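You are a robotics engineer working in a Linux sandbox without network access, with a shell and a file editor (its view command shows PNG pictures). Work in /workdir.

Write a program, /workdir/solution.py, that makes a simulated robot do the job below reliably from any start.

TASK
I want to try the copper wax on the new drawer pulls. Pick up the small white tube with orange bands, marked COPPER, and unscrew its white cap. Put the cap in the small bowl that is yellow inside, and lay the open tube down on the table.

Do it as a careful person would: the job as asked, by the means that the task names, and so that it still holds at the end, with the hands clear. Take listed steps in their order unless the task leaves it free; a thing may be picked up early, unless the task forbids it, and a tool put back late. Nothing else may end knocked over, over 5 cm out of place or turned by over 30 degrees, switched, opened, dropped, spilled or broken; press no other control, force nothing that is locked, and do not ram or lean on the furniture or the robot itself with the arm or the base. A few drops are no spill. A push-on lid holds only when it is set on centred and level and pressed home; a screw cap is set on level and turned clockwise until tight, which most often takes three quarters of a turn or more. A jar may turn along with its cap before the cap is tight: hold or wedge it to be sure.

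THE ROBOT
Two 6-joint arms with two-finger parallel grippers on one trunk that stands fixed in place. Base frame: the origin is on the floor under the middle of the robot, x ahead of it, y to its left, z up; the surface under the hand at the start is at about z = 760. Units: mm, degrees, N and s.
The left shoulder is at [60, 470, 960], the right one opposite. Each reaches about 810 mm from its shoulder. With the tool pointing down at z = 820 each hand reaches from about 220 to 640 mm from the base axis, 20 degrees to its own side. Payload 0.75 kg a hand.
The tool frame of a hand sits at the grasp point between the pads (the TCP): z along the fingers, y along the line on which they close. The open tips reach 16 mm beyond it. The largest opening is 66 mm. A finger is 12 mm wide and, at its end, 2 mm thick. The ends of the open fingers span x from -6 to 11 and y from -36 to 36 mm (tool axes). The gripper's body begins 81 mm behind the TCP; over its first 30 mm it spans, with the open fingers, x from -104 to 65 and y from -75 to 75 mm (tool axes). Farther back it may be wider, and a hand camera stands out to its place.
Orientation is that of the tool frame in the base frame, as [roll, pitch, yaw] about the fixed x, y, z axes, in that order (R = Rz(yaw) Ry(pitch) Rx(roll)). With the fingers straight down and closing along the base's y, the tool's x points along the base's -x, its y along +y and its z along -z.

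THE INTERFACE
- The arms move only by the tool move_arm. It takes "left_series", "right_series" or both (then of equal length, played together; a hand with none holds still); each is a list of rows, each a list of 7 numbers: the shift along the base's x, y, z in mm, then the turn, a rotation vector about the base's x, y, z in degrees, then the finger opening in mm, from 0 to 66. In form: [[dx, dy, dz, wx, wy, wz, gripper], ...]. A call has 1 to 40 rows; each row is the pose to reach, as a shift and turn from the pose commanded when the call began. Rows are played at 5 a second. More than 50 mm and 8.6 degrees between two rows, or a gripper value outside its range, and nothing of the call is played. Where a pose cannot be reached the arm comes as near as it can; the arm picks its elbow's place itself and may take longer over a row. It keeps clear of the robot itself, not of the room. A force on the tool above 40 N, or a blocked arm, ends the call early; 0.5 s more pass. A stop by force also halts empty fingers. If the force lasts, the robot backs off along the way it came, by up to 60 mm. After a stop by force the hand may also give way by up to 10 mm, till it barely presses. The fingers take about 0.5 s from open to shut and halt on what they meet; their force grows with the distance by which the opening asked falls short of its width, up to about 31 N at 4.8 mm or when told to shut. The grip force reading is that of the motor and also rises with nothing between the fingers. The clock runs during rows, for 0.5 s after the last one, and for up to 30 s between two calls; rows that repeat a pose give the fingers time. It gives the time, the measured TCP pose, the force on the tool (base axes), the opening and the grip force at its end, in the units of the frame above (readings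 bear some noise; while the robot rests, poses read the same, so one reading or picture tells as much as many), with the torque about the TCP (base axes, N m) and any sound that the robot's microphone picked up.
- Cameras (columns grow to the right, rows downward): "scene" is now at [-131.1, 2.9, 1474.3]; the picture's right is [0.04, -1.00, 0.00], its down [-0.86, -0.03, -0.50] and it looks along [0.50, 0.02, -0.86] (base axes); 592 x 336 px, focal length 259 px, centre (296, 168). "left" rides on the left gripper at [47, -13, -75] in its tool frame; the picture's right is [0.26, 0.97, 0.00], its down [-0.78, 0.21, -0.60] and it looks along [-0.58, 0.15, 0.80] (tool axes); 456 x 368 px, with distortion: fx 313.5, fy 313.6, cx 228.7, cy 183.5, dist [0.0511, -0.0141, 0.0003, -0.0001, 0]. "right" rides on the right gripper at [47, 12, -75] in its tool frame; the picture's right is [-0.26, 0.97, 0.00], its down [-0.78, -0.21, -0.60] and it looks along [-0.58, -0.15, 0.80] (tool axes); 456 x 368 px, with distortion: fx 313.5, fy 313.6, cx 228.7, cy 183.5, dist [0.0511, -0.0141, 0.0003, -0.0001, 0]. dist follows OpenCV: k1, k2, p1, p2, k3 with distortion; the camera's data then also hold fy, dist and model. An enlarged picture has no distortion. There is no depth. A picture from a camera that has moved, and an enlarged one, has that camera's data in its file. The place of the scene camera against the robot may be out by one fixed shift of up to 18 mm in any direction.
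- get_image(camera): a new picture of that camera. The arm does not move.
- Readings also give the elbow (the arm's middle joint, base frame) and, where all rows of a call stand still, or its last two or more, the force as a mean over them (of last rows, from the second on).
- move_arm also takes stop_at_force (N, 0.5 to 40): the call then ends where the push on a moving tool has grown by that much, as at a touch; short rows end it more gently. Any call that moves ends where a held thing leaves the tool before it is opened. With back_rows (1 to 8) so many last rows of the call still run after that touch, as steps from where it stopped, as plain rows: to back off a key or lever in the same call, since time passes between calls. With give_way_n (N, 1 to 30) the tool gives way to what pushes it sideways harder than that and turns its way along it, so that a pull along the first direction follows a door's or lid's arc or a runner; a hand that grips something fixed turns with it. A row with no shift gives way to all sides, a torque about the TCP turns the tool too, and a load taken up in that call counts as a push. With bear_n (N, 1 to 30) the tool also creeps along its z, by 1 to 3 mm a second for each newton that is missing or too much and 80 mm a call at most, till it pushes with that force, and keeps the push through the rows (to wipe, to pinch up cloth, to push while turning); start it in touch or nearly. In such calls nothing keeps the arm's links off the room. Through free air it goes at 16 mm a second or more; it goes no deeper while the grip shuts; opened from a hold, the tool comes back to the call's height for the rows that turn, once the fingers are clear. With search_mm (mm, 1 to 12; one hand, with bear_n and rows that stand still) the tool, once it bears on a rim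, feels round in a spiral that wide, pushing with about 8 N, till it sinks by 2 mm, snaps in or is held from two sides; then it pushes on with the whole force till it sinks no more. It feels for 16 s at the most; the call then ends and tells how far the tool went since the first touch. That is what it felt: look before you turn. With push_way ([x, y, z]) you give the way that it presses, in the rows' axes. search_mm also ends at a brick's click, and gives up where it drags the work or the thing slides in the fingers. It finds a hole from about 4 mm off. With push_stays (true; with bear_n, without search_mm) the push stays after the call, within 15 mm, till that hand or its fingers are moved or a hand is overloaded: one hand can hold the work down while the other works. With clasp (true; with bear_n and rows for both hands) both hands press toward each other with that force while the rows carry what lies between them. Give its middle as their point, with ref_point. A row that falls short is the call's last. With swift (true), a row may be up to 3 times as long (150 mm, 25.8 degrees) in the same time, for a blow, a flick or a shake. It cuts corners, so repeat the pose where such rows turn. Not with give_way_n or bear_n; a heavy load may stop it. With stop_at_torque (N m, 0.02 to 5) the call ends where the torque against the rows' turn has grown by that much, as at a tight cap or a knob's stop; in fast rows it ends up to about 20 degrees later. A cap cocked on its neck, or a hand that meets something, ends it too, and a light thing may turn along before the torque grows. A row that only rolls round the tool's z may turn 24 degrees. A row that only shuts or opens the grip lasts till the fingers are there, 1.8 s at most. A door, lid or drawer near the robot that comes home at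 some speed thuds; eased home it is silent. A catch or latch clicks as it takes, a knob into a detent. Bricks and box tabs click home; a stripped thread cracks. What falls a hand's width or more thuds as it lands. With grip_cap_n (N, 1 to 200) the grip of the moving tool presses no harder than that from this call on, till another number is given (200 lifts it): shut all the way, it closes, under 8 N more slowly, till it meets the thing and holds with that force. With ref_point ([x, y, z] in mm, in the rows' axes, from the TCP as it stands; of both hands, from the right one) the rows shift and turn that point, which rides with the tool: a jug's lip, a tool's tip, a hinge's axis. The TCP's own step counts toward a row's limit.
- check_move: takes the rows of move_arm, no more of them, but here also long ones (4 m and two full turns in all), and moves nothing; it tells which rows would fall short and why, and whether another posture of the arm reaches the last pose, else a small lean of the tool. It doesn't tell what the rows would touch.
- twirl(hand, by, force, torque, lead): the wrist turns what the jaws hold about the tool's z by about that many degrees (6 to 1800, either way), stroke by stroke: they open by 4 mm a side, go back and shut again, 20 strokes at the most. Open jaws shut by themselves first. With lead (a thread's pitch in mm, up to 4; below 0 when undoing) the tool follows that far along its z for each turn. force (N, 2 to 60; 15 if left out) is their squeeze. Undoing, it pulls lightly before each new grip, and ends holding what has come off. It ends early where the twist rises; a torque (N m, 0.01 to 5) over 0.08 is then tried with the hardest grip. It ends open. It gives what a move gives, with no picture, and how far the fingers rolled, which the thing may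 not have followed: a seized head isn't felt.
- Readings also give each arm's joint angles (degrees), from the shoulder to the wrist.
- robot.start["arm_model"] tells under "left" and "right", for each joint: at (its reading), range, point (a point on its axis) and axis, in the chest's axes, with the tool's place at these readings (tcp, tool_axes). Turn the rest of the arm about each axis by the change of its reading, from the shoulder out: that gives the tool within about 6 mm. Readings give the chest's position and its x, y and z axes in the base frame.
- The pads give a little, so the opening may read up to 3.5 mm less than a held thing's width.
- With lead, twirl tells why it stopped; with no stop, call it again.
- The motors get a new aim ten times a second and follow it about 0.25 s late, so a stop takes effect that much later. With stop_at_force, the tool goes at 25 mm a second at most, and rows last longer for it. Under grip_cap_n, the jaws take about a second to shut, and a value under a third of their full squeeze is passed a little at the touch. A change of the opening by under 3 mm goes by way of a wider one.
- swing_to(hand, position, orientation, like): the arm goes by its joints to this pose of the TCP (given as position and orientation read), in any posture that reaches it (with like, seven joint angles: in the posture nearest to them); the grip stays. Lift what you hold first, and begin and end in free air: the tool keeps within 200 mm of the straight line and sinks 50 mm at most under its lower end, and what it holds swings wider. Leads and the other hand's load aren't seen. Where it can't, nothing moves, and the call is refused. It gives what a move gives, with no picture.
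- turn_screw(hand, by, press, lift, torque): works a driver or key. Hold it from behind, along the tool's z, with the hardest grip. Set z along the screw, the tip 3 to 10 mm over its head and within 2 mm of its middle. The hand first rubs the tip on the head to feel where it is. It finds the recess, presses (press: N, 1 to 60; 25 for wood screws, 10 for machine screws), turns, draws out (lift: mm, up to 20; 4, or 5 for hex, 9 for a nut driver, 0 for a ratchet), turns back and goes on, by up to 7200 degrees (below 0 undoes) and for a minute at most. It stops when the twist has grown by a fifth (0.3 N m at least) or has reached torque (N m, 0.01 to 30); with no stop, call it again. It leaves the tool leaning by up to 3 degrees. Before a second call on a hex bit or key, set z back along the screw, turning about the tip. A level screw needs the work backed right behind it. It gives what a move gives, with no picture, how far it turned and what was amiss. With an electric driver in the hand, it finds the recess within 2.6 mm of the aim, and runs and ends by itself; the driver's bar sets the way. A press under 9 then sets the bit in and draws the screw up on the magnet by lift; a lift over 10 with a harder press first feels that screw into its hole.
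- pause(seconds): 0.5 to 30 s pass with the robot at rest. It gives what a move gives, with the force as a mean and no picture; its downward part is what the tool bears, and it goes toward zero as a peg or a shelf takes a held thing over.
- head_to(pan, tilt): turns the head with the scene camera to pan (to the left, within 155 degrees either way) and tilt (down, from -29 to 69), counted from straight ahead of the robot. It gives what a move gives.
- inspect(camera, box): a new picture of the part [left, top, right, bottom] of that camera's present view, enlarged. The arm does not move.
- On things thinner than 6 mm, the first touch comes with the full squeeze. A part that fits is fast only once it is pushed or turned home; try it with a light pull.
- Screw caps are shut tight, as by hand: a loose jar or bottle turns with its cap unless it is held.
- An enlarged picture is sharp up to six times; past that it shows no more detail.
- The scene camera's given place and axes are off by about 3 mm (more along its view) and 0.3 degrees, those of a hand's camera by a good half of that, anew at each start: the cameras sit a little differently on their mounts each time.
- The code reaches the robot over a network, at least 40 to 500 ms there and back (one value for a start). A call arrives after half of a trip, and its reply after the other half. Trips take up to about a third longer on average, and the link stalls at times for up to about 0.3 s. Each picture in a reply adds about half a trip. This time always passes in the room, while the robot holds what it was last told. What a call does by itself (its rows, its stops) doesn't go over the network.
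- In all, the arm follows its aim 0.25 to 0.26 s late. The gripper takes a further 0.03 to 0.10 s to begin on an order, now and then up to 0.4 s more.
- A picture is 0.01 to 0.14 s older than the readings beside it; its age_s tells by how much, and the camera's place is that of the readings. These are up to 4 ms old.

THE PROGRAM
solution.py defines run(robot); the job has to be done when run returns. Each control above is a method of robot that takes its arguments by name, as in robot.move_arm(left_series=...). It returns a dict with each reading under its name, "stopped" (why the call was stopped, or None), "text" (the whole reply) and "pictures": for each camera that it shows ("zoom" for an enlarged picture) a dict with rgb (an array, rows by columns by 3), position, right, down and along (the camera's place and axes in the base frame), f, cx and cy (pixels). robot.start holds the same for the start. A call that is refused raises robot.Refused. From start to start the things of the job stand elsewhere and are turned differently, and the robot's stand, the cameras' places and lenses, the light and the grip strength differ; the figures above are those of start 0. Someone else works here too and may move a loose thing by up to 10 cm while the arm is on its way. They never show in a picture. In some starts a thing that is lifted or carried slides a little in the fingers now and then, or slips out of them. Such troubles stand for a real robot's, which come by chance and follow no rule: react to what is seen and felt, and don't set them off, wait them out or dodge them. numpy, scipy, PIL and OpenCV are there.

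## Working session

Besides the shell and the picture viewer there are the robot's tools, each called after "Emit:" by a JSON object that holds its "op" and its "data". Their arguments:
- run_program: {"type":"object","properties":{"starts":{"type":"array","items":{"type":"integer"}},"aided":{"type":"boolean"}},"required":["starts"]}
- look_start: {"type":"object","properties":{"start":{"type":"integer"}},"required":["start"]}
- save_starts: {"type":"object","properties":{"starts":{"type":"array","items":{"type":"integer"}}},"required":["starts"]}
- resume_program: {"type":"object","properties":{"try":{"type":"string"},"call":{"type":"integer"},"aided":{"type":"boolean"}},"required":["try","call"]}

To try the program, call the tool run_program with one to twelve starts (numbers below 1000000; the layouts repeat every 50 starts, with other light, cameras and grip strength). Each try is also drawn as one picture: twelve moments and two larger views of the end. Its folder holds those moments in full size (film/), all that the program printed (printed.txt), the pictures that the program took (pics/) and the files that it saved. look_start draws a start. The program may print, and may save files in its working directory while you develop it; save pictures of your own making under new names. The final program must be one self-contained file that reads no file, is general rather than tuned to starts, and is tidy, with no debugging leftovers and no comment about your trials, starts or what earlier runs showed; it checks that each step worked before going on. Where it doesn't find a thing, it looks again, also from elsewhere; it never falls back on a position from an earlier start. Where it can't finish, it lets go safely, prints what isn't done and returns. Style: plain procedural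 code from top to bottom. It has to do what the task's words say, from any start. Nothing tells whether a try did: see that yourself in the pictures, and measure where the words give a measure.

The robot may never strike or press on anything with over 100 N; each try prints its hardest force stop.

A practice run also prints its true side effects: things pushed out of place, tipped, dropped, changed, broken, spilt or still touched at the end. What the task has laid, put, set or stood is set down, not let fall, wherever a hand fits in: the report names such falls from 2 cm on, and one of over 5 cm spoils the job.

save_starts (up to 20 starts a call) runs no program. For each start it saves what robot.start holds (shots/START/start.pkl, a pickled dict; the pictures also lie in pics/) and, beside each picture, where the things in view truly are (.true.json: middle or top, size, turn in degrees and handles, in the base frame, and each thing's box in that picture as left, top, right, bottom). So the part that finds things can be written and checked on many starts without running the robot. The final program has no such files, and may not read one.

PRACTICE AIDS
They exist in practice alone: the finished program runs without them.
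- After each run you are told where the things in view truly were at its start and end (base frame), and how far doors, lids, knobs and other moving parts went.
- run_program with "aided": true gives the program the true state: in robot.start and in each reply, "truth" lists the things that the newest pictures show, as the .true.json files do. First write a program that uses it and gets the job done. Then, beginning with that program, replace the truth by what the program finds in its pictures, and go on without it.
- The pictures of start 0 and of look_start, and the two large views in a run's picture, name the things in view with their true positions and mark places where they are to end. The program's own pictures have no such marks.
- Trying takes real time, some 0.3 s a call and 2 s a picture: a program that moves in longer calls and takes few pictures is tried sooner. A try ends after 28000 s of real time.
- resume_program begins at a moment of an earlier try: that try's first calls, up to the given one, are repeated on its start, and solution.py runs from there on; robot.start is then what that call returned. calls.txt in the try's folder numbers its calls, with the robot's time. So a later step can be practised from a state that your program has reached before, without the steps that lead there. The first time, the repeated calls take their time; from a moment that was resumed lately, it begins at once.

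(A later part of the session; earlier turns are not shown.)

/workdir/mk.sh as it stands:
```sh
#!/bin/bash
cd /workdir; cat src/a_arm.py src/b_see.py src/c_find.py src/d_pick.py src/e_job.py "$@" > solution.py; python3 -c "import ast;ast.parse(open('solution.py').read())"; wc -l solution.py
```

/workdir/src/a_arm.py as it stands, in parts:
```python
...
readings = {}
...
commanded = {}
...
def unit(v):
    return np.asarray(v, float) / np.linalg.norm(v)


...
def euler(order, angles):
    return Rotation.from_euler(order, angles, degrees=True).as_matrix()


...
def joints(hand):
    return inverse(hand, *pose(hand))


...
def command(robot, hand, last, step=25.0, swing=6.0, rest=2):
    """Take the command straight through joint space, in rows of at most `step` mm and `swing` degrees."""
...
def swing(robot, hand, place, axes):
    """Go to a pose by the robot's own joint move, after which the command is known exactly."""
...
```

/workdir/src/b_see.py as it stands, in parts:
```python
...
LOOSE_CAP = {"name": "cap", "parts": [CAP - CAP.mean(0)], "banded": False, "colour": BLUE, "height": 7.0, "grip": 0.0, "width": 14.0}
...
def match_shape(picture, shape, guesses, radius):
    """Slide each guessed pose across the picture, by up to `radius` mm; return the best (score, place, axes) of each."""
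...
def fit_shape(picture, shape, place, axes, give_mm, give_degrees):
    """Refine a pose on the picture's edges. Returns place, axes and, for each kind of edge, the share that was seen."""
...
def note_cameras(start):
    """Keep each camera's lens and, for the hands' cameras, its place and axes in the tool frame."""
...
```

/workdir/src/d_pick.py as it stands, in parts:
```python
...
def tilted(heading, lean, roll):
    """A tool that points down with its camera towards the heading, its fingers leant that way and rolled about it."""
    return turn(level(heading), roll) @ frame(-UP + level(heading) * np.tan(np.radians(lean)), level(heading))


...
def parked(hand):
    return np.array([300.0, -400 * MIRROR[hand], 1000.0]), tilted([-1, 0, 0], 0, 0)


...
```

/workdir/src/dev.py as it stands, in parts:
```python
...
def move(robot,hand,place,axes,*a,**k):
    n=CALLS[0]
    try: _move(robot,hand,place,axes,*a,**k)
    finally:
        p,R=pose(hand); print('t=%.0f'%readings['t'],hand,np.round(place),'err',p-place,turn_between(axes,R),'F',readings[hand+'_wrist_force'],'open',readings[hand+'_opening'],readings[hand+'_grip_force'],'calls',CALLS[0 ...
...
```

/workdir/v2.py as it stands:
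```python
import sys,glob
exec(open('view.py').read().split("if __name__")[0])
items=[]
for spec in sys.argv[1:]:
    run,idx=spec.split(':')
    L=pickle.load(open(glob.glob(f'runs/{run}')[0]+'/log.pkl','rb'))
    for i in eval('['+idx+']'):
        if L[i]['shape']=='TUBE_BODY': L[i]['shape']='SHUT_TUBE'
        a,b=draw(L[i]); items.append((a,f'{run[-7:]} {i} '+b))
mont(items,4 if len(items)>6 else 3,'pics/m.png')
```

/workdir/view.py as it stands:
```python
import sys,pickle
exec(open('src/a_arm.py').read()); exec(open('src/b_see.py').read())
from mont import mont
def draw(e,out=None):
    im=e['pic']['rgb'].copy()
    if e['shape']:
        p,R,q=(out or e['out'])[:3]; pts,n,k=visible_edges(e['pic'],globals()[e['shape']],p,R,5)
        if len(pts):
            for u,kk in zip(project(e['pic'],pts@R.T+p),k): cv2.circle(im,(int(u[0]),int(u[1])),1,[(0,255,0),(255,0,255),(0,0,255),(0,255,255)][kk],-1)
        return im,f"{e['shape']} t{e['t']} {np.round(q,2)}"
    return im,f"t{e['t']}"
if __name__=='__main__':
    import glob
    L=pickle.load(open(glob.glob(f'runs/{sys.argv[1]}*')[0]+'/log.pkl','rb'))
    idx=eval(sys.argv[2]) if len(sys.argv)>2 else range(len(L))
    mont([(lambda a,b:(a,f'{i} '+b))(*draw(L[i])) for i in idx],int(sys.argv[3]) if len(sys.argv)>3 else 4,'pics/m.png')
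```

```bash
cd /workdir && python3 v2.py 025_start18:29,30,31,32,54,63 025_start26:26,34 025_start31:49 025_start28:51; grep -A22 -m1 "missed the cap" runs/025_start18/trace.txt | cut -c1-150;  grep -A28 -m1 "see 66" runs/025_start18/trace.txt | grep -v "q \[[0-5]" | cut -c1-150
```

```text
Trouble: the left hand has missed the cap
   STOCK t 208.3 on the tube {'left': 'tube', 'right': 'tube'}
    set_fingers ('left', 36, None, 36.1, 0.1)
t=216 left [395. -30. 942.] err [ 1.9 -1.3 -1.7] [ 1.7  1.3 -0.1] F [13.0, -17.3, -2.8] open 36.1 0.2 calls 1
t=225 left [ 300.  400. 1000.] err [ 2.9 -1.4  6.7] [-0.  -0.9 -0.3] F [12.6, -4.8, 1.6] open 36.1 0.1 calls 2
t=229 right [ 421. -190.  870.] err [ 1.4 -0.3 -1.5] [-0.1 -0.1 -0.2] F [17.0, 6.0, -8.5] open 19.0 33.2 calls 1
  see 33 SHUT_TUBE [ 422.9 -189.4  858. ] ax [-38.  51.  77.] d [0.2 0.  0.3] q [ 68. 100.  96.] 1.2s
    check_held True right [-9.4  1.1  4.8] [97.2 -0.9 23.4] [-10.2 -91.5  39.1]
  see 34 BOWL [437.6 198.1 812.4] ax [ -1.  -1. 100.] d [-0.2 -7.9  7.4] q [85.  0.  0.] 0.2s
  see 35 SHUT_TUBE [ 422.4 -189.9  858.7] ax [-38.  51.  77.] d [-0.5 -0.5  0.7] q [ 61. 100.  98.] 0.8s
    check_held True right [-8.8  0.4  4.4] [97.2 -0.9 23.4] [-10.2 -91.5  38.9]
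t=238 right [421. -59. 870.] err [ 0.1 -0.6  2.9] [-0.1 -0.5  0.1] F [-1.2, 0.3, -1.3] open 19.0 32.3 calls 2
  see 36 SHUT_TUBE [421.6 -58.8 861.9] ax [-33.  48.  81.] d [ 1.   0.3 -1.2] q [ 62. 100.  98.] 0.7s
    check_held True right [-10.    1.4   4.5] [97.2 -1.  23.7] [-10.4 -91.6  38.7]
t=246 left [382.  -2. 916.] err [ 0.2  1.2 -2.5] [0.7 0.6 0.1] F [-8.2, 11.8, -2.5] open 36.1 0.2 calls 2
  see 37 SHUT_TUBE [423.3 -63.8 865.9] ax [-36.  42.  83.] d [ 1.7 -5.   4. ] q [ 71. 100. 100.] 2.0s
t=257 left [400. -36. 920.] err [ 0.6 -0.3  1.8] [-0.2 -0.3 -0.1] F [-6.8, 11.9, -2.7] open 36.1 0.0 calls 6
  see 38 SHUT_TUBE [422.2 -64.5 865.3] ax [-36.  43.  83.] d [-1.1 -0.7 -0.7] q [ 71. 100. 100.] 0.3s
t=262 left [404. -43. 906.] err [ 1.4 -2.   1.7] [ 0.  -0.1  0.2] F [-9.6, 14.7, -3.3] open 36.1 0.1 calls 3
  see 39 SHUT_TUBE [421.9 -64.4 865.3] ax [-36.  42.  83.] d [-0.2  0.1  0. ] q [ 72.  95. 100.] 0.4s
t=269 left [404. -43. 907.] err [-0.4 -0.9  0.5] [-0.2  0.1 -0.2] F [0.2, 1.0, -0.1] open 36.1 0.0 calls 4
  see 40 SHUT_TUBE [422.1 -64.5 865.5] ax [-35.  42.  83.] d [ 0.2 -0.1  0.2] q [ 72.  95. 100.] 0.3s
    set_fingers ('left', 0, 200.0, 13.1, 32.8)
    plan_grip ('left', 54.7, (0, -8, 0))
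t=411 left [505. 216. 857.] err [1.1 1.6 2.4] [ 0.1 -0.4  0.1] F [-20.8, 10.9, -0.1] open 66.0 0.1 calls 2
t=415 left [544. 234. 895.] err [-1.2  0.7  2.6] [-0.2 -0.2 -0.1] F [-26.4, 12.0, -2.9] open 66.0 0.0 calls 1
Trouble: the left hand does not see the cap where it should be
   STOCK t 414.7 off {'left': None, 'right': 'tube'}
    set_fingers ('left', 36, None, 35.8, 0.1)
t=423 left [548. 237. 932.] err [-0.4 -0.7  1.4] [ 0.  -0.1 -0.3] F [-29.0, 11.9, -5.7] open 35.8 0.0 calls 1
t=431 left [ 300.  400. 1000.] err [0.8 0.6 0. ] [ 0.4  0.1 -0. ] F [12.2, -4.6, 4.1] open 35.8 0.0 calls 2
  see 73 OPEN_TUBE [ 422.1 -190.1  865.2] ax [-36.  55.  76.] d [ 0.   0.1 -0.2] q [68. 88. 98.] 0.8s
    check_held True right [-10.7   0.8   4.4] [94.7  2.5 32. ] [-12.1 -89.5  42.9]
  capfit 74 [71.  2. 98.]
  capfit 75 [71. 76. 97.]
    check_cap off
  see 76 BOWL [437.5 198.1 812.4] ax [ -1.  -1. 100.] d [-1.2 -8.   7.4] q [85.  0.  0.] 0.2s
  see 79 LOOSE_CAP [209.5 131.1 762.2] ax [  0. 100.  -1.] d [-3.  -1.1 -4.8] q [67.  0.  0.] 1.8s
    plan_grip ('left', 54.7, (0, -8, 0))
t=467 left [505. 216. 857.] err [0.7 1.1 0.8] [-0.   0.  -0.1] F [-19.6, 11.2, -0.5] open 65.9 0.1 calls 2
```

View /workdir/pics/m.png

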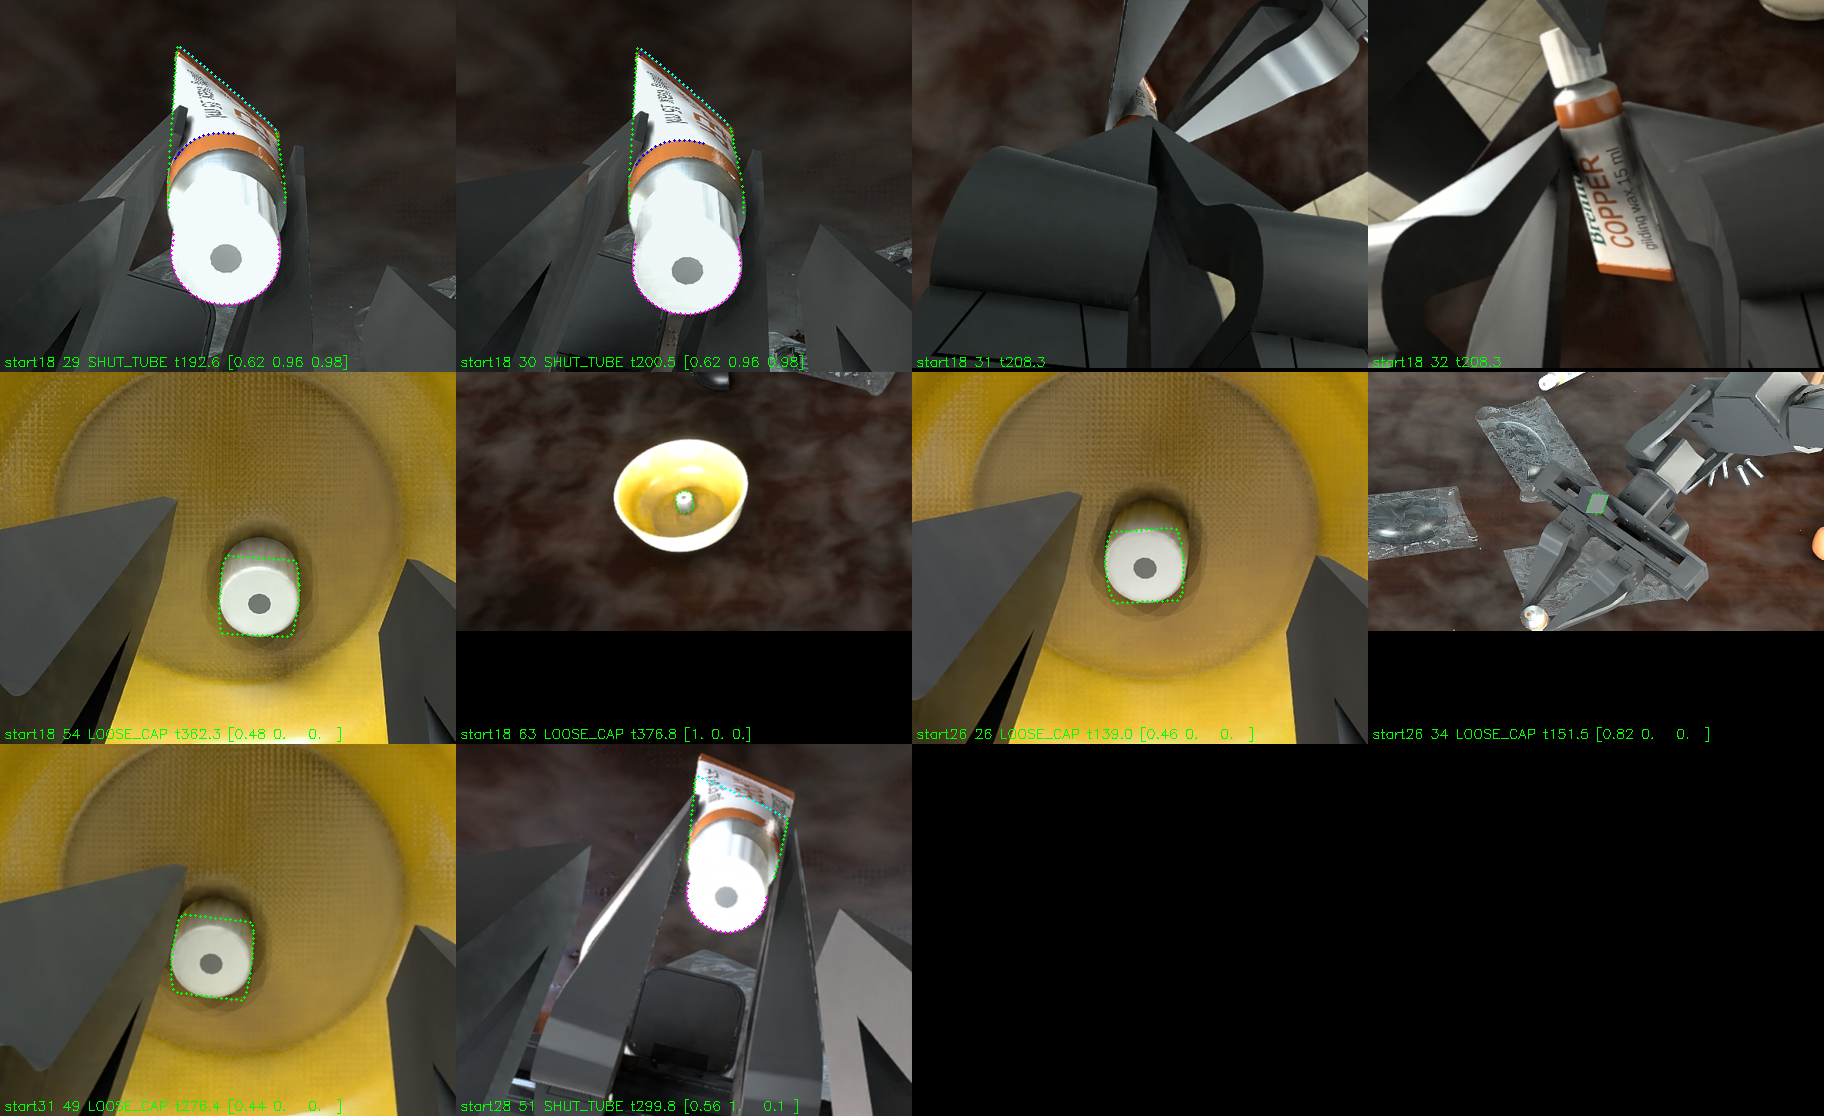

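```bash
cd /workdir && cat > t8.py <<'EOF'
import sys,glob,pickle
exec(open('src/a_arm.py').read()); exec(open('src/b_see.py').read())
np.set_printoptions(precision=1,suppress=True,linewidth=170)
L=pickle.load(open('runs/025_start18/log.pkl','rb'))
def P(r,h): return np.array(r[h+'_position']),euler('xyz',r[h+'_orientation'])
e=L[30]; p,R=P(e['read'],'left'); pr,Rr=P(e['read'],'right')
cam=lambda pic:(pic['position'],np.column_stack([pic['right'],pic['down'],pic['along']]))
# use plain pictures at stock for both
def tool_from(pic,h):
    c,C=cam(pic); s=1 if h=='left' else -1
    Ct=np.column_stack([unit([.26*s,.97,0]),unit([-.78,.21*s,-.6]),unit([-.58,.15*s,.8])]); T=C@np.linalg.inv(Ct); return c-T@[47,-12.5*s,-75],T
p2,R2=tool_from(L[31]['pic'],'left'); q2,Q2=tool_from(L[32]['pic'],'right')
print('left before',p,R[:,2]*100,'after',p2,R2[:,2]*100,'in tool',R2.T@(p2-p)); print('right',pr,q2)
print(e['read']['left_joint angles'])
print('--- drift of left between last look and after the stroke (all runs)')
for d in sorted(glob.glob('runs/025_*')):
    L=pickle.load(open(d+'/log.pkl','rb')); out=[]
    for a,b in zip(L,L[1:]):
        if a.get('k',{}).get('give_degrees')==0.5 and b.get('radius')==5:
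            pa,Ra=P(a['read'],'left'); pb,Rb=P(b['read'],'left'); ra,_=P(a['read'],'right'); rb,_=P(b['read'],'right')
            out.append('%s r%s j%s'%(Ra.T@(pb-pa),Ra.T@(rb-ra),(np.array(b['read']['left_joint angles'])-a['read']['left_joint angles'])[[0,1,3,4,5]]))
    print(d[-2:],*out)
for d,i in (('18',54),('26',26),('31',49)):
    e=pickle.load(open(f'runs/025_start{d}/log.pkl','rb'))[i]
    m=match_shape(e['pic'],LOOSE_CAP,e['guesses'],35); print([(round(s,2),round(a[2,0])) for s,p,a in m])
    up=[x for x in m if x[2][2,0]>.9][0]; print(fit_shape(e['pic'],LOOSE_CAP,up[1],up[2],10,5)[::2])
EOF
python3 t8.py
```

```text
left before [406.8 -43.6 903.5] [ 36.7 -42.6 -82.7] after [407.3 -44.1 913. ] [ 35.1 -42.4 -83.7] in tool [ 5.5  1.8 -7.6]
right [422.7 -60.4 870.6] [422.3 -60.7 871.5]
[57.4, 36.2, 0.0, 73.0, -7.4, 37.2, 12.0]
--- drift of left between last look and after the stroke (all runs)
12 [-0.2  1.9 -1.3] r[-0.4  0.1  0.5] j[-0.1 -0.1 -0.2  0.1  0.4] [-0.5  0.4 -1. ] r[ 0.2 -0.1  0.4] j[-0.1 -0.2  0.   0.2  0.1]
15 [-2.1  1.9 -1.5] r[-0.7  0.2  0.3] j[-0.2 -0.2 -0.1  0.2 -0.1] [-1.   2.2 -0.7] r[-0.2 -0.4  0.6] j[-0.2 -0.2  0.1  0.  -0.3]
18 [-2.2 -2.5 -0.9] r[-0.9 -0.   1.2] j[ 0.2  0.1 -0.3 -0.2 -0.1] [-0.8 -1.6 -1.3] r[-2.4  0.8  0.8] j[ 0.1 -0.2  0.  -0.1  0. ]
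21 [-2.  -1.6 -1.4] r[-0.2  0.   0.2] j[ 0.1 -0.2  0.   0.2 -0.3] [-1.9 -0.5 -1.5] r[ 0.4 -0.3 -0.4] j[ 0.1 -0.1 -0.2 -0.3  0.2]
24 [-2.5  0.9 -1.1] r[ 0.1 -0.2  0.7] j[ 0.   0.  -0.2 -0.1  0. ] [-1.6  1.4 -1. ] r[-0.4  0.2  0.7] j[ 0.  -0.1  0.  -0.4 -0.3]
25 [-0.3 -3.5 -0.6] r[-0.5 -0.2  1.1] j[ 0.3 -0.1  0.2  0.2 -0.3] [-1.5 -1.4 -1.3] r[-1.   0.3  0.4] j[ 0.1 -0.1  0.   0.  -0.1]
26 [-0.5 -2.3 -0.9] r[-0.7  0.2  0.8] j[ 0.1 -0.1  0.   0.2 -0.1] [-1.9 -1.5 -1.3] r[-1.5  0.3  0.3] j[ 0.1 -0.1 -0.2  0.  -0.1]
27 [-1. -2. -1.] r[-0.2 -0.2  0.5] j[ 0.1 -0.1  0.1  0.2 -0.1] [ 0.9 -1.  -0.5] r[-1.2  0.3  0.8] j[ 0.  -0.1  0.1  0.3  0.3]
28 [-2.5 -1.4 -1.6] r[-0.8 -0.2  0.9] j[ 0.1  0.  -0.3  0.2  0.1] [-3.7  0.7 -2.5] r[ 0.4 -0.4  0.5] j[-0.1 -0.1 -0.6  0.   0.5]
29 [-1.   0.7 -1.2] r[-0.9  0.2  0.3] j[ 0.  -0.1 -0.1 -0.2  0. ] [-1.3 -0.7 -1.7] r[-0.6  0.7 -0.5] j[ 0.  -0.2 -0.1  0.   0.1]
30 [-1.3  1.  -1.3] r[-0.3 -0.4  0.8] j[-0.1 -0.1 -0.1 -0.3  0.2] [-1.6  1.7 -0.7] r[-0.8 -0.7  0.5] j[-0.2 -0.1  0.   0.  -0.2]
31 [-0.4 -0.6 -0.8] r[-1.   0.2  0.9] j[ 0.2  0.  -0.1 -0.4  0.3] [-0.6 -1.7 -0.6] r[-1.4  0.7  0. ] j[ 0.1  0.   0.   0.1 -0.1]
[(0.46, 0), (0.44, 0), (0.37, 1), (0.33, 0), (0.33, 0), (0.32, 0), (0.32, 0), (0.32, 0), (0.3, 0), (0.28, 0)]
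(array([466.7, 210.3, 782.6]), [np.float64(0.3821656050955414), 0.0, 0.0])
[(0.41, 0), (0.38, 0), (0.36, 0), (0.34, 1), (0.32, 0), (0.31, 0), (0.31, 0), (0.31, 0), (0.29, 0), (0.25, 0)]
(array([455.2, 126. , 772.4]), [np.float64(0.5933333333333334), 0.0, 0.0])
[(0.4, 0), (0.4, 0), (0.35, 1), (0.32, 0), (0.31, 0), (0.31, 0), (0.3, 0), (0.3, 0), (0.29, 0), (0.28, 0)]
(array([417.9, 211.6, 782.9]), [np.float64(0.36875), 0.0, 0.0])
```

```bash
cd /workdir && grep -E "^t=[0-9]+ left|Trouble|!!|set_fingers \('left" runs/025_start18/trace.txt | head -36 | cut -c1-140; grep -n -i -E "short|near as|cannot|reach" runs/025_start18/calls.txt | head
```

```text
t=34 left [411.  30. 849.] err [0.1 1.2 1.8] [-0.1  0.1  0.1] F [-9.7, 14.2, 2.3] open 65.7 0.0 calls 1
t=39 left [430.   3. 812.] err [ 0.4 -0.4  1.5] [-0.2  0.1 -0.1] F [0.1, 0.1, -2.4] open 35.9 0.0 calls 2
t=44 left [442.  -9. 791.] err [-0.7 -0.4  1.2] [ 0.1 -0.1 -0.1] F [0.6, -0.2, -1.9] open 35.9 0.1 calls 2
t=48 left [449. -16. 779.] err [-1.1 -1.1  1. ] [-0.1 -0.1 -0.1] F [-3.1, 3.5, 0.6] open 35.9 0.0 calls 2
t=51 left [449. -16. 776.] err [ 0.4 -1.9  2.8] [-0.1 -0.3 -0.2] F [-17.0, 19.8, 5.9] open 35.9 0.0 calls 1
    set_fingers ('left', 0, 200.0, 20.7, 33.3)
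t=57 left [449. -19. 850.] err [-0.1  1.4 -7.6] [0.6 0.5 0.3] F [0.1, 0.5, -9.9] open 20.7 32.7 calls 1
t=61 left [410. -51. 850.] err [-0.2  0.7  0.1] [ 0.  -0.1 -0.1] F [-14.7, 24.0, -0.6] open 20.7 33.2 calls 1
t=63 left [410. -51. 810.] err [-0.1 -0.7  2.4] [-0.3 -0.2 -0.2] F [3.1, -3.0, 3.9] open 20.7 32.4 calls 1
t=67 left [409. -51. 788.] err [ 0.2 -0.1  1.5] [ 0.  -0.1  0.2] F [1.2, -3.6, 4.9] open 20.7 32.6 calls 1
t=70 left [409. -51. 780.] err [ 0.7 -0.9  2.2] [ 0.1 -0.2  0.1] F [-6.1, 10.9, -0.4] open 20.7 33.4 calls 2
    set_fingers ('left', 36.0, None, 35.7, 0.1)
t=74 left [401. -44. 816.] err [-0.2  1.3 -5.2] [0.5 0.4 0.1] F [13.7, -21.9, -6.4] open 35.7 0.1 calls 1
t=76 left [369. -15. 841.] err [ 0.2  0.3 -3.6] [0.4 0.2 0.3] F [12.9, -19.8, -5.5] open 35.7 0.0 calls 1
t=84 left [ 300.  400. 1000.] err [ 1.2 -1.5  0.8] [ 0.2 -0.5 -0.4] F [13.0, -5.0, 1.5] open 35.7 0.0 calls 1
Trouble: the tube is not in the right hand
t=186 left [383.  -2. 911.] err [ 2.1 -2.5  2.5] [-1.  -0.9  0.1] F [7.6, -12.2, -0.4] open 35.7 0.1 calls 3
t=193 left [401. -36. 916.] err [1.1 0.5 0.1] [-0.  -0.5  0.1] F [3.5, -3.8, 0.4] open 35.7 0.1 calls 3
t=200 left [406. -44. 902.] err [0.7 0.3 1.1] [ 0.1 -0.3  0.4] F [1.7, 0.0, -0.3] open 35.7 0.1 calls 5
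    set_fingers ('left', 0, 200.0, 0.1, 25.5)
Trouble: the left hand has missed the cap
    set_fingers ('left', 36, None, 36.1, 0.1)
t=216 left [395. -30. 942.] err [ 1.9 -1.3 -1.7] [ 1.7  1.3 -0.1] F [13.0, -17.3, -2.8] open 36.1 0.2 calls 1
t=225 left [ 300.  400. 1000.] err [ 2.9 -1.4  6.7] [-0.  -0.9 -0.3] F [12.6, -4.8, 1.6] open 36.1 0.1 calls 2
t=246 left [382.  -2. 916.] err [ 0.2  1.2 -2.5] [0.7 0.6 0.1] F [-8.2, 11.8, -2.5] open 36.1 0.2 calls 2
t=257 left [400. -36. 920.] err [ 0.6 -0.3  1.8] [-0.2 -0.3 -0.1] F [-6.8, 11.9, -2.7] open 36.1 0.0 calls 6
t=262 left [404. -43. 906.] err [ 1.4 -2.   1.7] [ 0.  -0.1  0.2] F [-9.6, 14.7, -3.3] open 36.1 0.1 calls 3
t=269 left [404. -43. 907.] err [-0.4 -0.9  0.5] [-0.2  0.1 -0.2] F [0.2, 1.0, -0.1] open 36.1 0.0 calls 4
    set_fingers ('left', 0, 200.0, 13.1, 32.8)
t=291 left [399. -43. 917.] err [ 0.8 -1.  -7.2] [0.6 0.3 0.1] F [14.3, -21.9, -4.0] open 13.1 33.2 calls 1
    set_fingers ('left', 30, None, 29.9, 0.0)
t=305 left [406. -45. 910.] err [-0.3 -0.4 -0.8] [ 0.2  0.  -0.1] F [-0.1, -0.8, -0.4] open 29.9 0.0 calls 2
t=310 left [403. -42. 908.] err [ 1.5 -0.5  0.8] [-0.3 -0.5  0.1] F [5.5, -8.5, 1.3] open 29.9 0.0 calls 3
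    set_fingers ('left', 0, 200.0, 13.5, 32.7)
t=332 left [400. -39. 919.] err [ 0.7 -0.3 -1.4] [0.3 0.2 0. ] F [11.6, -17.2, -3.5] open 13.4 32.8 calls 1
t=336 left [388. -25. 947.] err [ 1.3  0.5 -1.1] [-0.2 -0.1  0. ] F [11.7, -17.8, -2.9] open 13.4 33.3 calls 1
```

```bash
cd /workdir && cat > src/t_sw.py <<'EOF'

def run(robot):
    np.set_printoptions(precision=2, suppress=True, linewidth=170)
    readings.update(robot.start); note_cameras(robot.start)
    h="left"
    swing(robot,"right",*parked("right"))
    P,R=parked(h)
    def probe(tag):
        print(tag,'after swing q-cmd',joints(h)-commanded[h],'F',readings[h+'_wrist_force'])
        q0=commanded[h].copy(); out=[]
        for s in (1,-1):
            command(robot,h,q0+s*np.array([3,6,6,4,4,4.])); command(robot,h,q0); out.append(joints(h)-q0)
        print('    mean offset',np.mean(out,0),'half band',(out[0]-out[1])/2)
    swing(robot,h,P,R); probe('long')
    print(readings['text'][-400:])
    move(robot,h,P-[0,0,40],R); move(robot,h,P,R)
    swing(robot,h,P,R); print(readings['text'][-400:]); probe('same')
    move(robot,h,P-[0,0,40],R); move(robot,h,P,R)
    swing(robot,h,P,R); probe('same2')
    move(robot,h,P+[20,-20,-20],R)
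    swing(robot,h,P,R); probe('35mm')
    move(robot,h,P+[60,-80,-60],R)
    swing(robot,h,P,R); probe('120mm')
    move(robot,h,P+[120,-250,-60],tilted([-1,1,0],0,0))
    swing(robot,h,P,R); probe('300mm')
    move(robot,h,P+[-60,80,60],R)
    swing(robot,h,P,R); probe('-120mm')
EOF
./mk.sh src/t_sw.py
```

```text
1050 solution.py
```

Emit:
{"op": "run_program", "data": {"starts": [18]}}

```text
start 18: the program ran to its end; ended at 85 s after 44 calls; force stops 0; side effects: none; picture: runs/026_start18/film.png
truly, at the start (base frame, mm): copper wax tube middle [462.0, -23.0, 767.0], turned -135.0 degrees; small bowl middle [454.0, 208.0, 783.0], turned -106.0 degrees; tube cap middle [435.0, 3.0, 772.0], turned -135.0 degrees; empty sleeve middle [610.0, -278.0, 761.0]; pull sleeve middle [670.0, -93.0, 770.0]; wrapped cup pull middle [672.0, -104.0, 772.0], turned 100.0 degrees; pull sleeve middle [677.0, 82.0, 770.0]; wrapped cup pull middle [680.0, 93.0, 772.0], turned -110.0 degrees; cup pull middle [670.0, 218.0, 771.0], turned 10.0 degrees
truly, at the end (base frame, mm): copper wax tube middle [462.0, -23.0, 767.0], turned -135.0 degrees; small bowl middle [454.0, 208.0, 783.0], turned -106.0 degrees; empty sleeve middle [610.0, -278.0, 761.0]
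long after swing q-cmd [ 0.22  1.57 -0.33 -0.06  0.34  0.12] F [11.9, -4.9, 4.7]
    mean offset [ 0.14  0.55  0.47 -0.05  0.04  0.14] half band [0.18 0.65 0.45 0.06 0.33 0.16]
t_mean force: [7.35, 2.83, 1.36]
right_moment: [-0.03, 0.22, -0.06]
right_opening: 65.8
right_grip_force: 0.0
right_joint angles: [16.4, -18.2, 0.0, 121.7, 0.0, 78.0, 16.6]
right_elbow: [23.1, -479.8, 1263.5]
left joints allow a turn about the tool's z of: [190.0, -150.0]
chest position: [-0.0, 0.1, 960.1]
chest axes: [[1.0, 0.0, 0.0], [0.0, 1.0, 0.0], [0.0, 0.0, 1.0]]
head pan, tilt: [-4.4, 38.8]
9.2, -399.9, 994.3]
right_orientation: [-179.6, -1.3, 179.7]
right_wrist_force: [6.2, 2.6, -0.1]
right_moment: [-0.02, 0.18, -0.04]
right_opening: 65.8
right_grip_force: 0.0
right_joint angles: [16.4, -18.3, 0.0, 121.7, 0.0, 78.0, 16.6]
right_elbow: [23.1, -479.8, 1263.5]
chest position: [-0.0, 0.1, 960.1]
chest axes: [[1.0, 0.0, 0.0], [0.0, 1.0, 0.0], [0.0, 0.0, 1.0]]
head pan, tilt: [-4.4, 38.8]
same after swing q-cmd [-0.09  0.04  0.12  0.13 -0.09 -0.11] F [-0.7, 0.4, 1.1]
    mean offset [ 0.01  0.68  0.35 -0.05  0.02  0.06] half band [0.22 0.86 0.55 0.09 0.13 0.24]
same2 after swing q-cmd [-0.07  0.01  0.36  0.09 -0.09 -0.09] F [-5.5, 0.9, -2.0]
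    mean offset [-0.08  0.46  0.52 -0.   -0.09 -0.09] half band [0.05 0.79 0.34 0.14 0.24 0.02]
35mm after swing q-cmd [ 0.07  1.67 -0.19  0.12 -0.37 -0.06] F [12.8, -4.6, 1.1]
    mean offset [-0.08  0.64  0.38  0.03 -0.03  0.1 ] half band [0.03 0.75 0.48 0.24 0.11 0.07]
120mm after swing q-cmd [ 0.08  1.53 -0.19  0.1  -0.33  0.26] F [12.0, -4.6, 2.0]
    mean offset [ 0.08  0.58  0.28 -0.09  0.05  0.09] half band [0.23 0.82 0.35 0.08 0.32 0.31]
300mm after swing q-cmd [ 0.24  1.53 -0.26 -0.1   0.21 -0.25] F [13.2, -4.7, 3.7]
    mean offset [ 0.13  0.72  0.35 -0.11 -0.    0.09] half band [ 0.01  0.77  0.35  0.08  0.21 -0.07]
-120mm after swing q-cmd [-0.28 -0.47  0.13  0.04  0.12 -0.39] F [0.6, 1.2, 7.4]
    mean offset [-0.03  0.66  0.37  0.01  0.06 -0.04] half band [0.14 0.66 0.47 0.12 0.35 0.11]
```

```bash
cd /workdir; cat mk.sh; wc -l src/*.py; cat src/a_arm.py
```

```text
#!/bin/bash
cd /workdir; cat src/a_arm.py src/b_see.py src/c_find.py src/d_pick.py src/e_job.py "$@" > solution.py; python3 -c "import ast;ast.parse(open('solution.py').read())"; wc -l solution.py
  196 src/a_arm.py
  204 src/b_see.py
  115 src/c_find.py
  224 src/d_pick.py
   60 src/dev.py
  284 src/e_job.py
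   11 src/t_slip.py
   27 src/t_sw.py
 1121 total
import cv2
import numpy as np
from scipy.ndimage import distance_transform_edt, gaussian_filter, map_coordinates
from scipy.optimize import least_squares
from scipy.spatial.transform import Rotation

UP = np.array([0.0, 0.0, 1.0])
TABLE = 760.0

# The arms: shoulders, link lengths and joint limits.
SHOULDER = {"left": np.array([60.0, 470.0, 960.0]), "right": np.array([60.0, -470.0, 960.0])}
MIRROR = {"left": -1.0, "right": 1.0}
UPPER_ARM, FOREARM, WRIST_TO_TCP, ELBOW_OFFSET = 305.9, 300.0, 200.0, 11.3
TOOL_ON_WRIST = np.array([[0.0, 0.0, 1.0], [0.0, 1.0, 0.0], [-1.0, 0.0, 0.0]])
EASY_STRETCH, FULL_STRETCH = 576.0, 601.0
JOINT_LOW = np.array([-170.0, -60.0, 5.0, -165.0, 8.0, -168.0])
JOINT_HIGH = np.array([170.0, 67.0, 170.0, 165.0, 122.0, 168.0])
TIP = 16.0

readings = {}
cameras = {}
opening = {"left": 66.0, "right": 66.0}
commanded = {}
extra_sag = {"left": np.zeros(6), "right": np.zeros(6)}


class Trouble(Exception):
    """A step did not work."""


# ---------------------------------------------------------------- geometry

def unit(v):
    return np.asarray(v, float) / np.linalg.norm(v)


def level(v):
    return unit([v[0], v[1], 0.0])


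def turn(axis, degrees):
    return Rotation.from_rotvec(unit(axis) * degrees, degrees=True).as_matrix()


def turn_between(first, second):
    return Rotation.from_matrix(second @ first.T).as_rotvec(degrees=True)


def angle_between(a, b):
    return np.degrees(np.arccos(np.clip(unit(a) @ unit(b), -1, 1)))


def frame(z, x):
    """Axes with this z, and with x as near to the given one as can be."""
    z = unit(z)
    x = unit(x - z * np.dot(x, z))
    return np.column_stack([x, np.cross(z, x), z])


def euler(order, angles):
    return Rotation.from_euler(order, angles, degrees=True).as_matrix()


def forward(hand, q):
    side = MIRROR[hand]
    forearm = euler("ZY", [side * q[0], q[1] + q[2] - 90])
    elbow = SHOULDER[hand] + euler("ZY", [side * q[0], q[1] + ELBOW_OFFSET])[:, 2] * UPPER_ARM
    axes = forearm @ euler("XYX", [side * q[3], q[4], side * q[5]]) @ TOOL_ON_WRIST
    return elbow + forearm[:, 0] * FOREARM + axes[:, 2] * WRIST_TO_TCP, axes


def inverse(hand, place, axes):
    side = MIRROR[hand]
    wrist = place - axes[:, 2] * WRIST_TO_TCP - SHOULDER[hand]
    bend = np.arccos(np.clip((wrist @ wrist - UPPER_ARM ** 2 - FOREARM ** 2) / (2 * UPPER_ARM * FOREARM), -1, 1))
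    lean = np.arctan2(np.hypot(*wrist[:2]), wrist[2]) - np.arctan2(FOREARM * np.sin(bend), UPPER_ARM + FOREARM * np.cos(bend))
    pan, lean, bend = np.degrees([np.arctan2(wrist[1], wrist[0]), lean, bend])
    in_forearm = euler("ZY", [pan, lean + bend - 90]).T @ axes @ TOOL_ON_WRIST.T
    twist, pitch, roll = Rotation.from_matrix(in_forearm).as_euler("XYX", degrees=True)
    return np.array([side * pan, lean - ELBOW_OFFSET, bend + ELBOW_OFFSET, side * twist, pitch, side * roll])


def stretch(hand, place, axes):
    """How far the wrist is from the shoulder. An arm that is nearly straight moves badly and misreads its force."""
    return np.linalg.norm(place - axes[:, 2] * WRIST_TO_TCP - SHOULDER[hand])


def reachable(hand, place, axes, limit=FULL_STRETCH):
    if stretch(hand, place, axes) > limit:
        return False
    q = inverse(hand, place, axes)
    return np.all(q > JOINT_LOW) and np.all(q < JOINT_HIGH)


def within_reach(hand, place, axes, limit=FULL_STRETCH):
    """The place, drawn level towards the shoulder as far as the limit on the stretch asks."""
    wrist = place - axes[:, 2] * WRIST_TO_TCP - SHOULDER[hand]
    return place - level(wrist) * max(0.0, np.hypot(*wrist[:2]) + 0.1 - np.sqrt(limit ** 2 - wrist[2] ** 2))


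def strain(hand, place, axes):
    return max(0.0, stretch(hand, place, axes) - 560) / 5


# ---------------------------------------------------------------- moving

def pose(hand):
    return np.array(readings[hand + "_position"], float), euler("xyz", readings[hand + "_orientation"])


def joints(hand):
    return inverse(hand, *pose(hand))


def sag_and_friction(hand, q):
    """For each joint, in degrees: how far the command lies from it at rest, and how much farther it must lie to move it."""
    place, axes = forward(hand, q)
    out = np.hypot(*(place - axes[:, 2] * WRIST_TO_TCP / 2 - SHOULDER[hand])[:2])
    sag = np.array([0, -out / 360, -0.4, 0, 0, 0]) + extra_sag[hand]
    return sag, np.array([0.08, 0.25 + out / 700, 0.3, 0.12, 0.15, 0.15])


def at_rest(hand):
    """The command that holds the arm where it is, in the middle of the friction's band."""
    return joints(hand) + sag_and_friction(hand, joints(hand))[0]


def play(robot, hand, path, **options):
    """Command a list of joint postures, one a row."""
    start, start_axes = forward(hand, commanded[hand])
    rows = []
    for q in path:
        place, axes = forward(hand, q)
        rows.append([*map(float, place - start), *map(float, turn_between(start_axes, axes)), float(opening[hand])])
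    readings.update(robot.move_arm(**{hand + "_series": rows}, **options))
    commanded[hand] = path[-1]
    if readings["stopped"]:
        commanded[hand] = at_rest(hand)
        raise Trouble("the %s hand was stopped: %s" % (hand, readings["stopped"]))


def command(robot, hand, last, step=25.0, swing=6.0, rest=2):
    """Take the command straight through joint space, in rows of at most `step` mm and `swing` degrees."""
    coarse = [forward(hand, q) for q in np.linspace(commanded[hand], last, 9)]
    rows = max(max(np.linalg.norm(b[0] - a[0]) / step, np.linalg.norm(turn_between(a[1], b[1])) / swing)
               for a, b in zip(coarse, coarse[1:]))
    path = list(np.linspace(commanded[hand], last, int(8 * rows) + 2)[1:]) + [last] * rest
    per_call = int(160 / swing)
    for first in range(0, len(path), per_call):
        play(robot, hand, path[first:first + per_call])


def move(robot, hand, place, axes, within=None, step=25.0):
    """Go to a pose, aiming beyond it by what sag and friction hold back; with `within`, correct till it is that near."""
    place = within_reach(hand, place, axes)
    if not reachable(hand, place, axes):
        raise Trouble("the %s hand cannot reach %s" % (hand, np.round(place)))
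    goal = inverse(hand, place, axes)
    for attempt in range(5):
        before = joints(hand)
        sag, friction = sag_and_friction(hand, goal)
        way = np.clip((goal - before) / 0.12, -1, 1)
        lead = sag + friction * way
        if attempt:
            present = commanded[hand] - before
            lead = np.where((np.abs(way) == 1) & ((present - lead) * way > 0), present, lead)
        command(robot, hand, goal + lead, step)
        went = joints(hand) - before
        surprise = commanded[hand] - joints(hand) - sag - friction * np.sign(went)
        extra_sag[hand] += 0.3 * np.clip(surprise, -0.5, 0.5) * (np.abs(went) > 0.4)
        if within is None or np.linalg.norm(pose(hand)[0] - place) < within:
            break
    if within is not None:
        command(robot, hand, at_rest(hand), rest=0)


def shift(robot, hand, by, **options):
    place, axes = pose(hand)
    move(robot, hand, place + by, axes, **options)


def swing(robot, hand, place, axes):
    """Go to a pose by the robot's own joint move, after which the command is known exactly."""
    q = inverse(hand, place, axes)
    orientation = Rotation.from_matrix(axes).as_euler("xyz", degrees=True)
    readings.update(robot.swing_to(hand=hand, position=place.tolist(), orientation=orientation.tolist(),
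                                   like=np.insert(q, 2, 0.0).tolist()))
    commanded[hand] = q


def set_fingers(robot, hand, width, force=None):
    """Open or shut the fingers in place; returns the opening that they come to."""
    opening[hand] = width
    play(robot, hand, [commanded[hand]] * 5, **({} if force is None else {"grip_cap_n": force}))
    return readings[hand + "_opening"]
```

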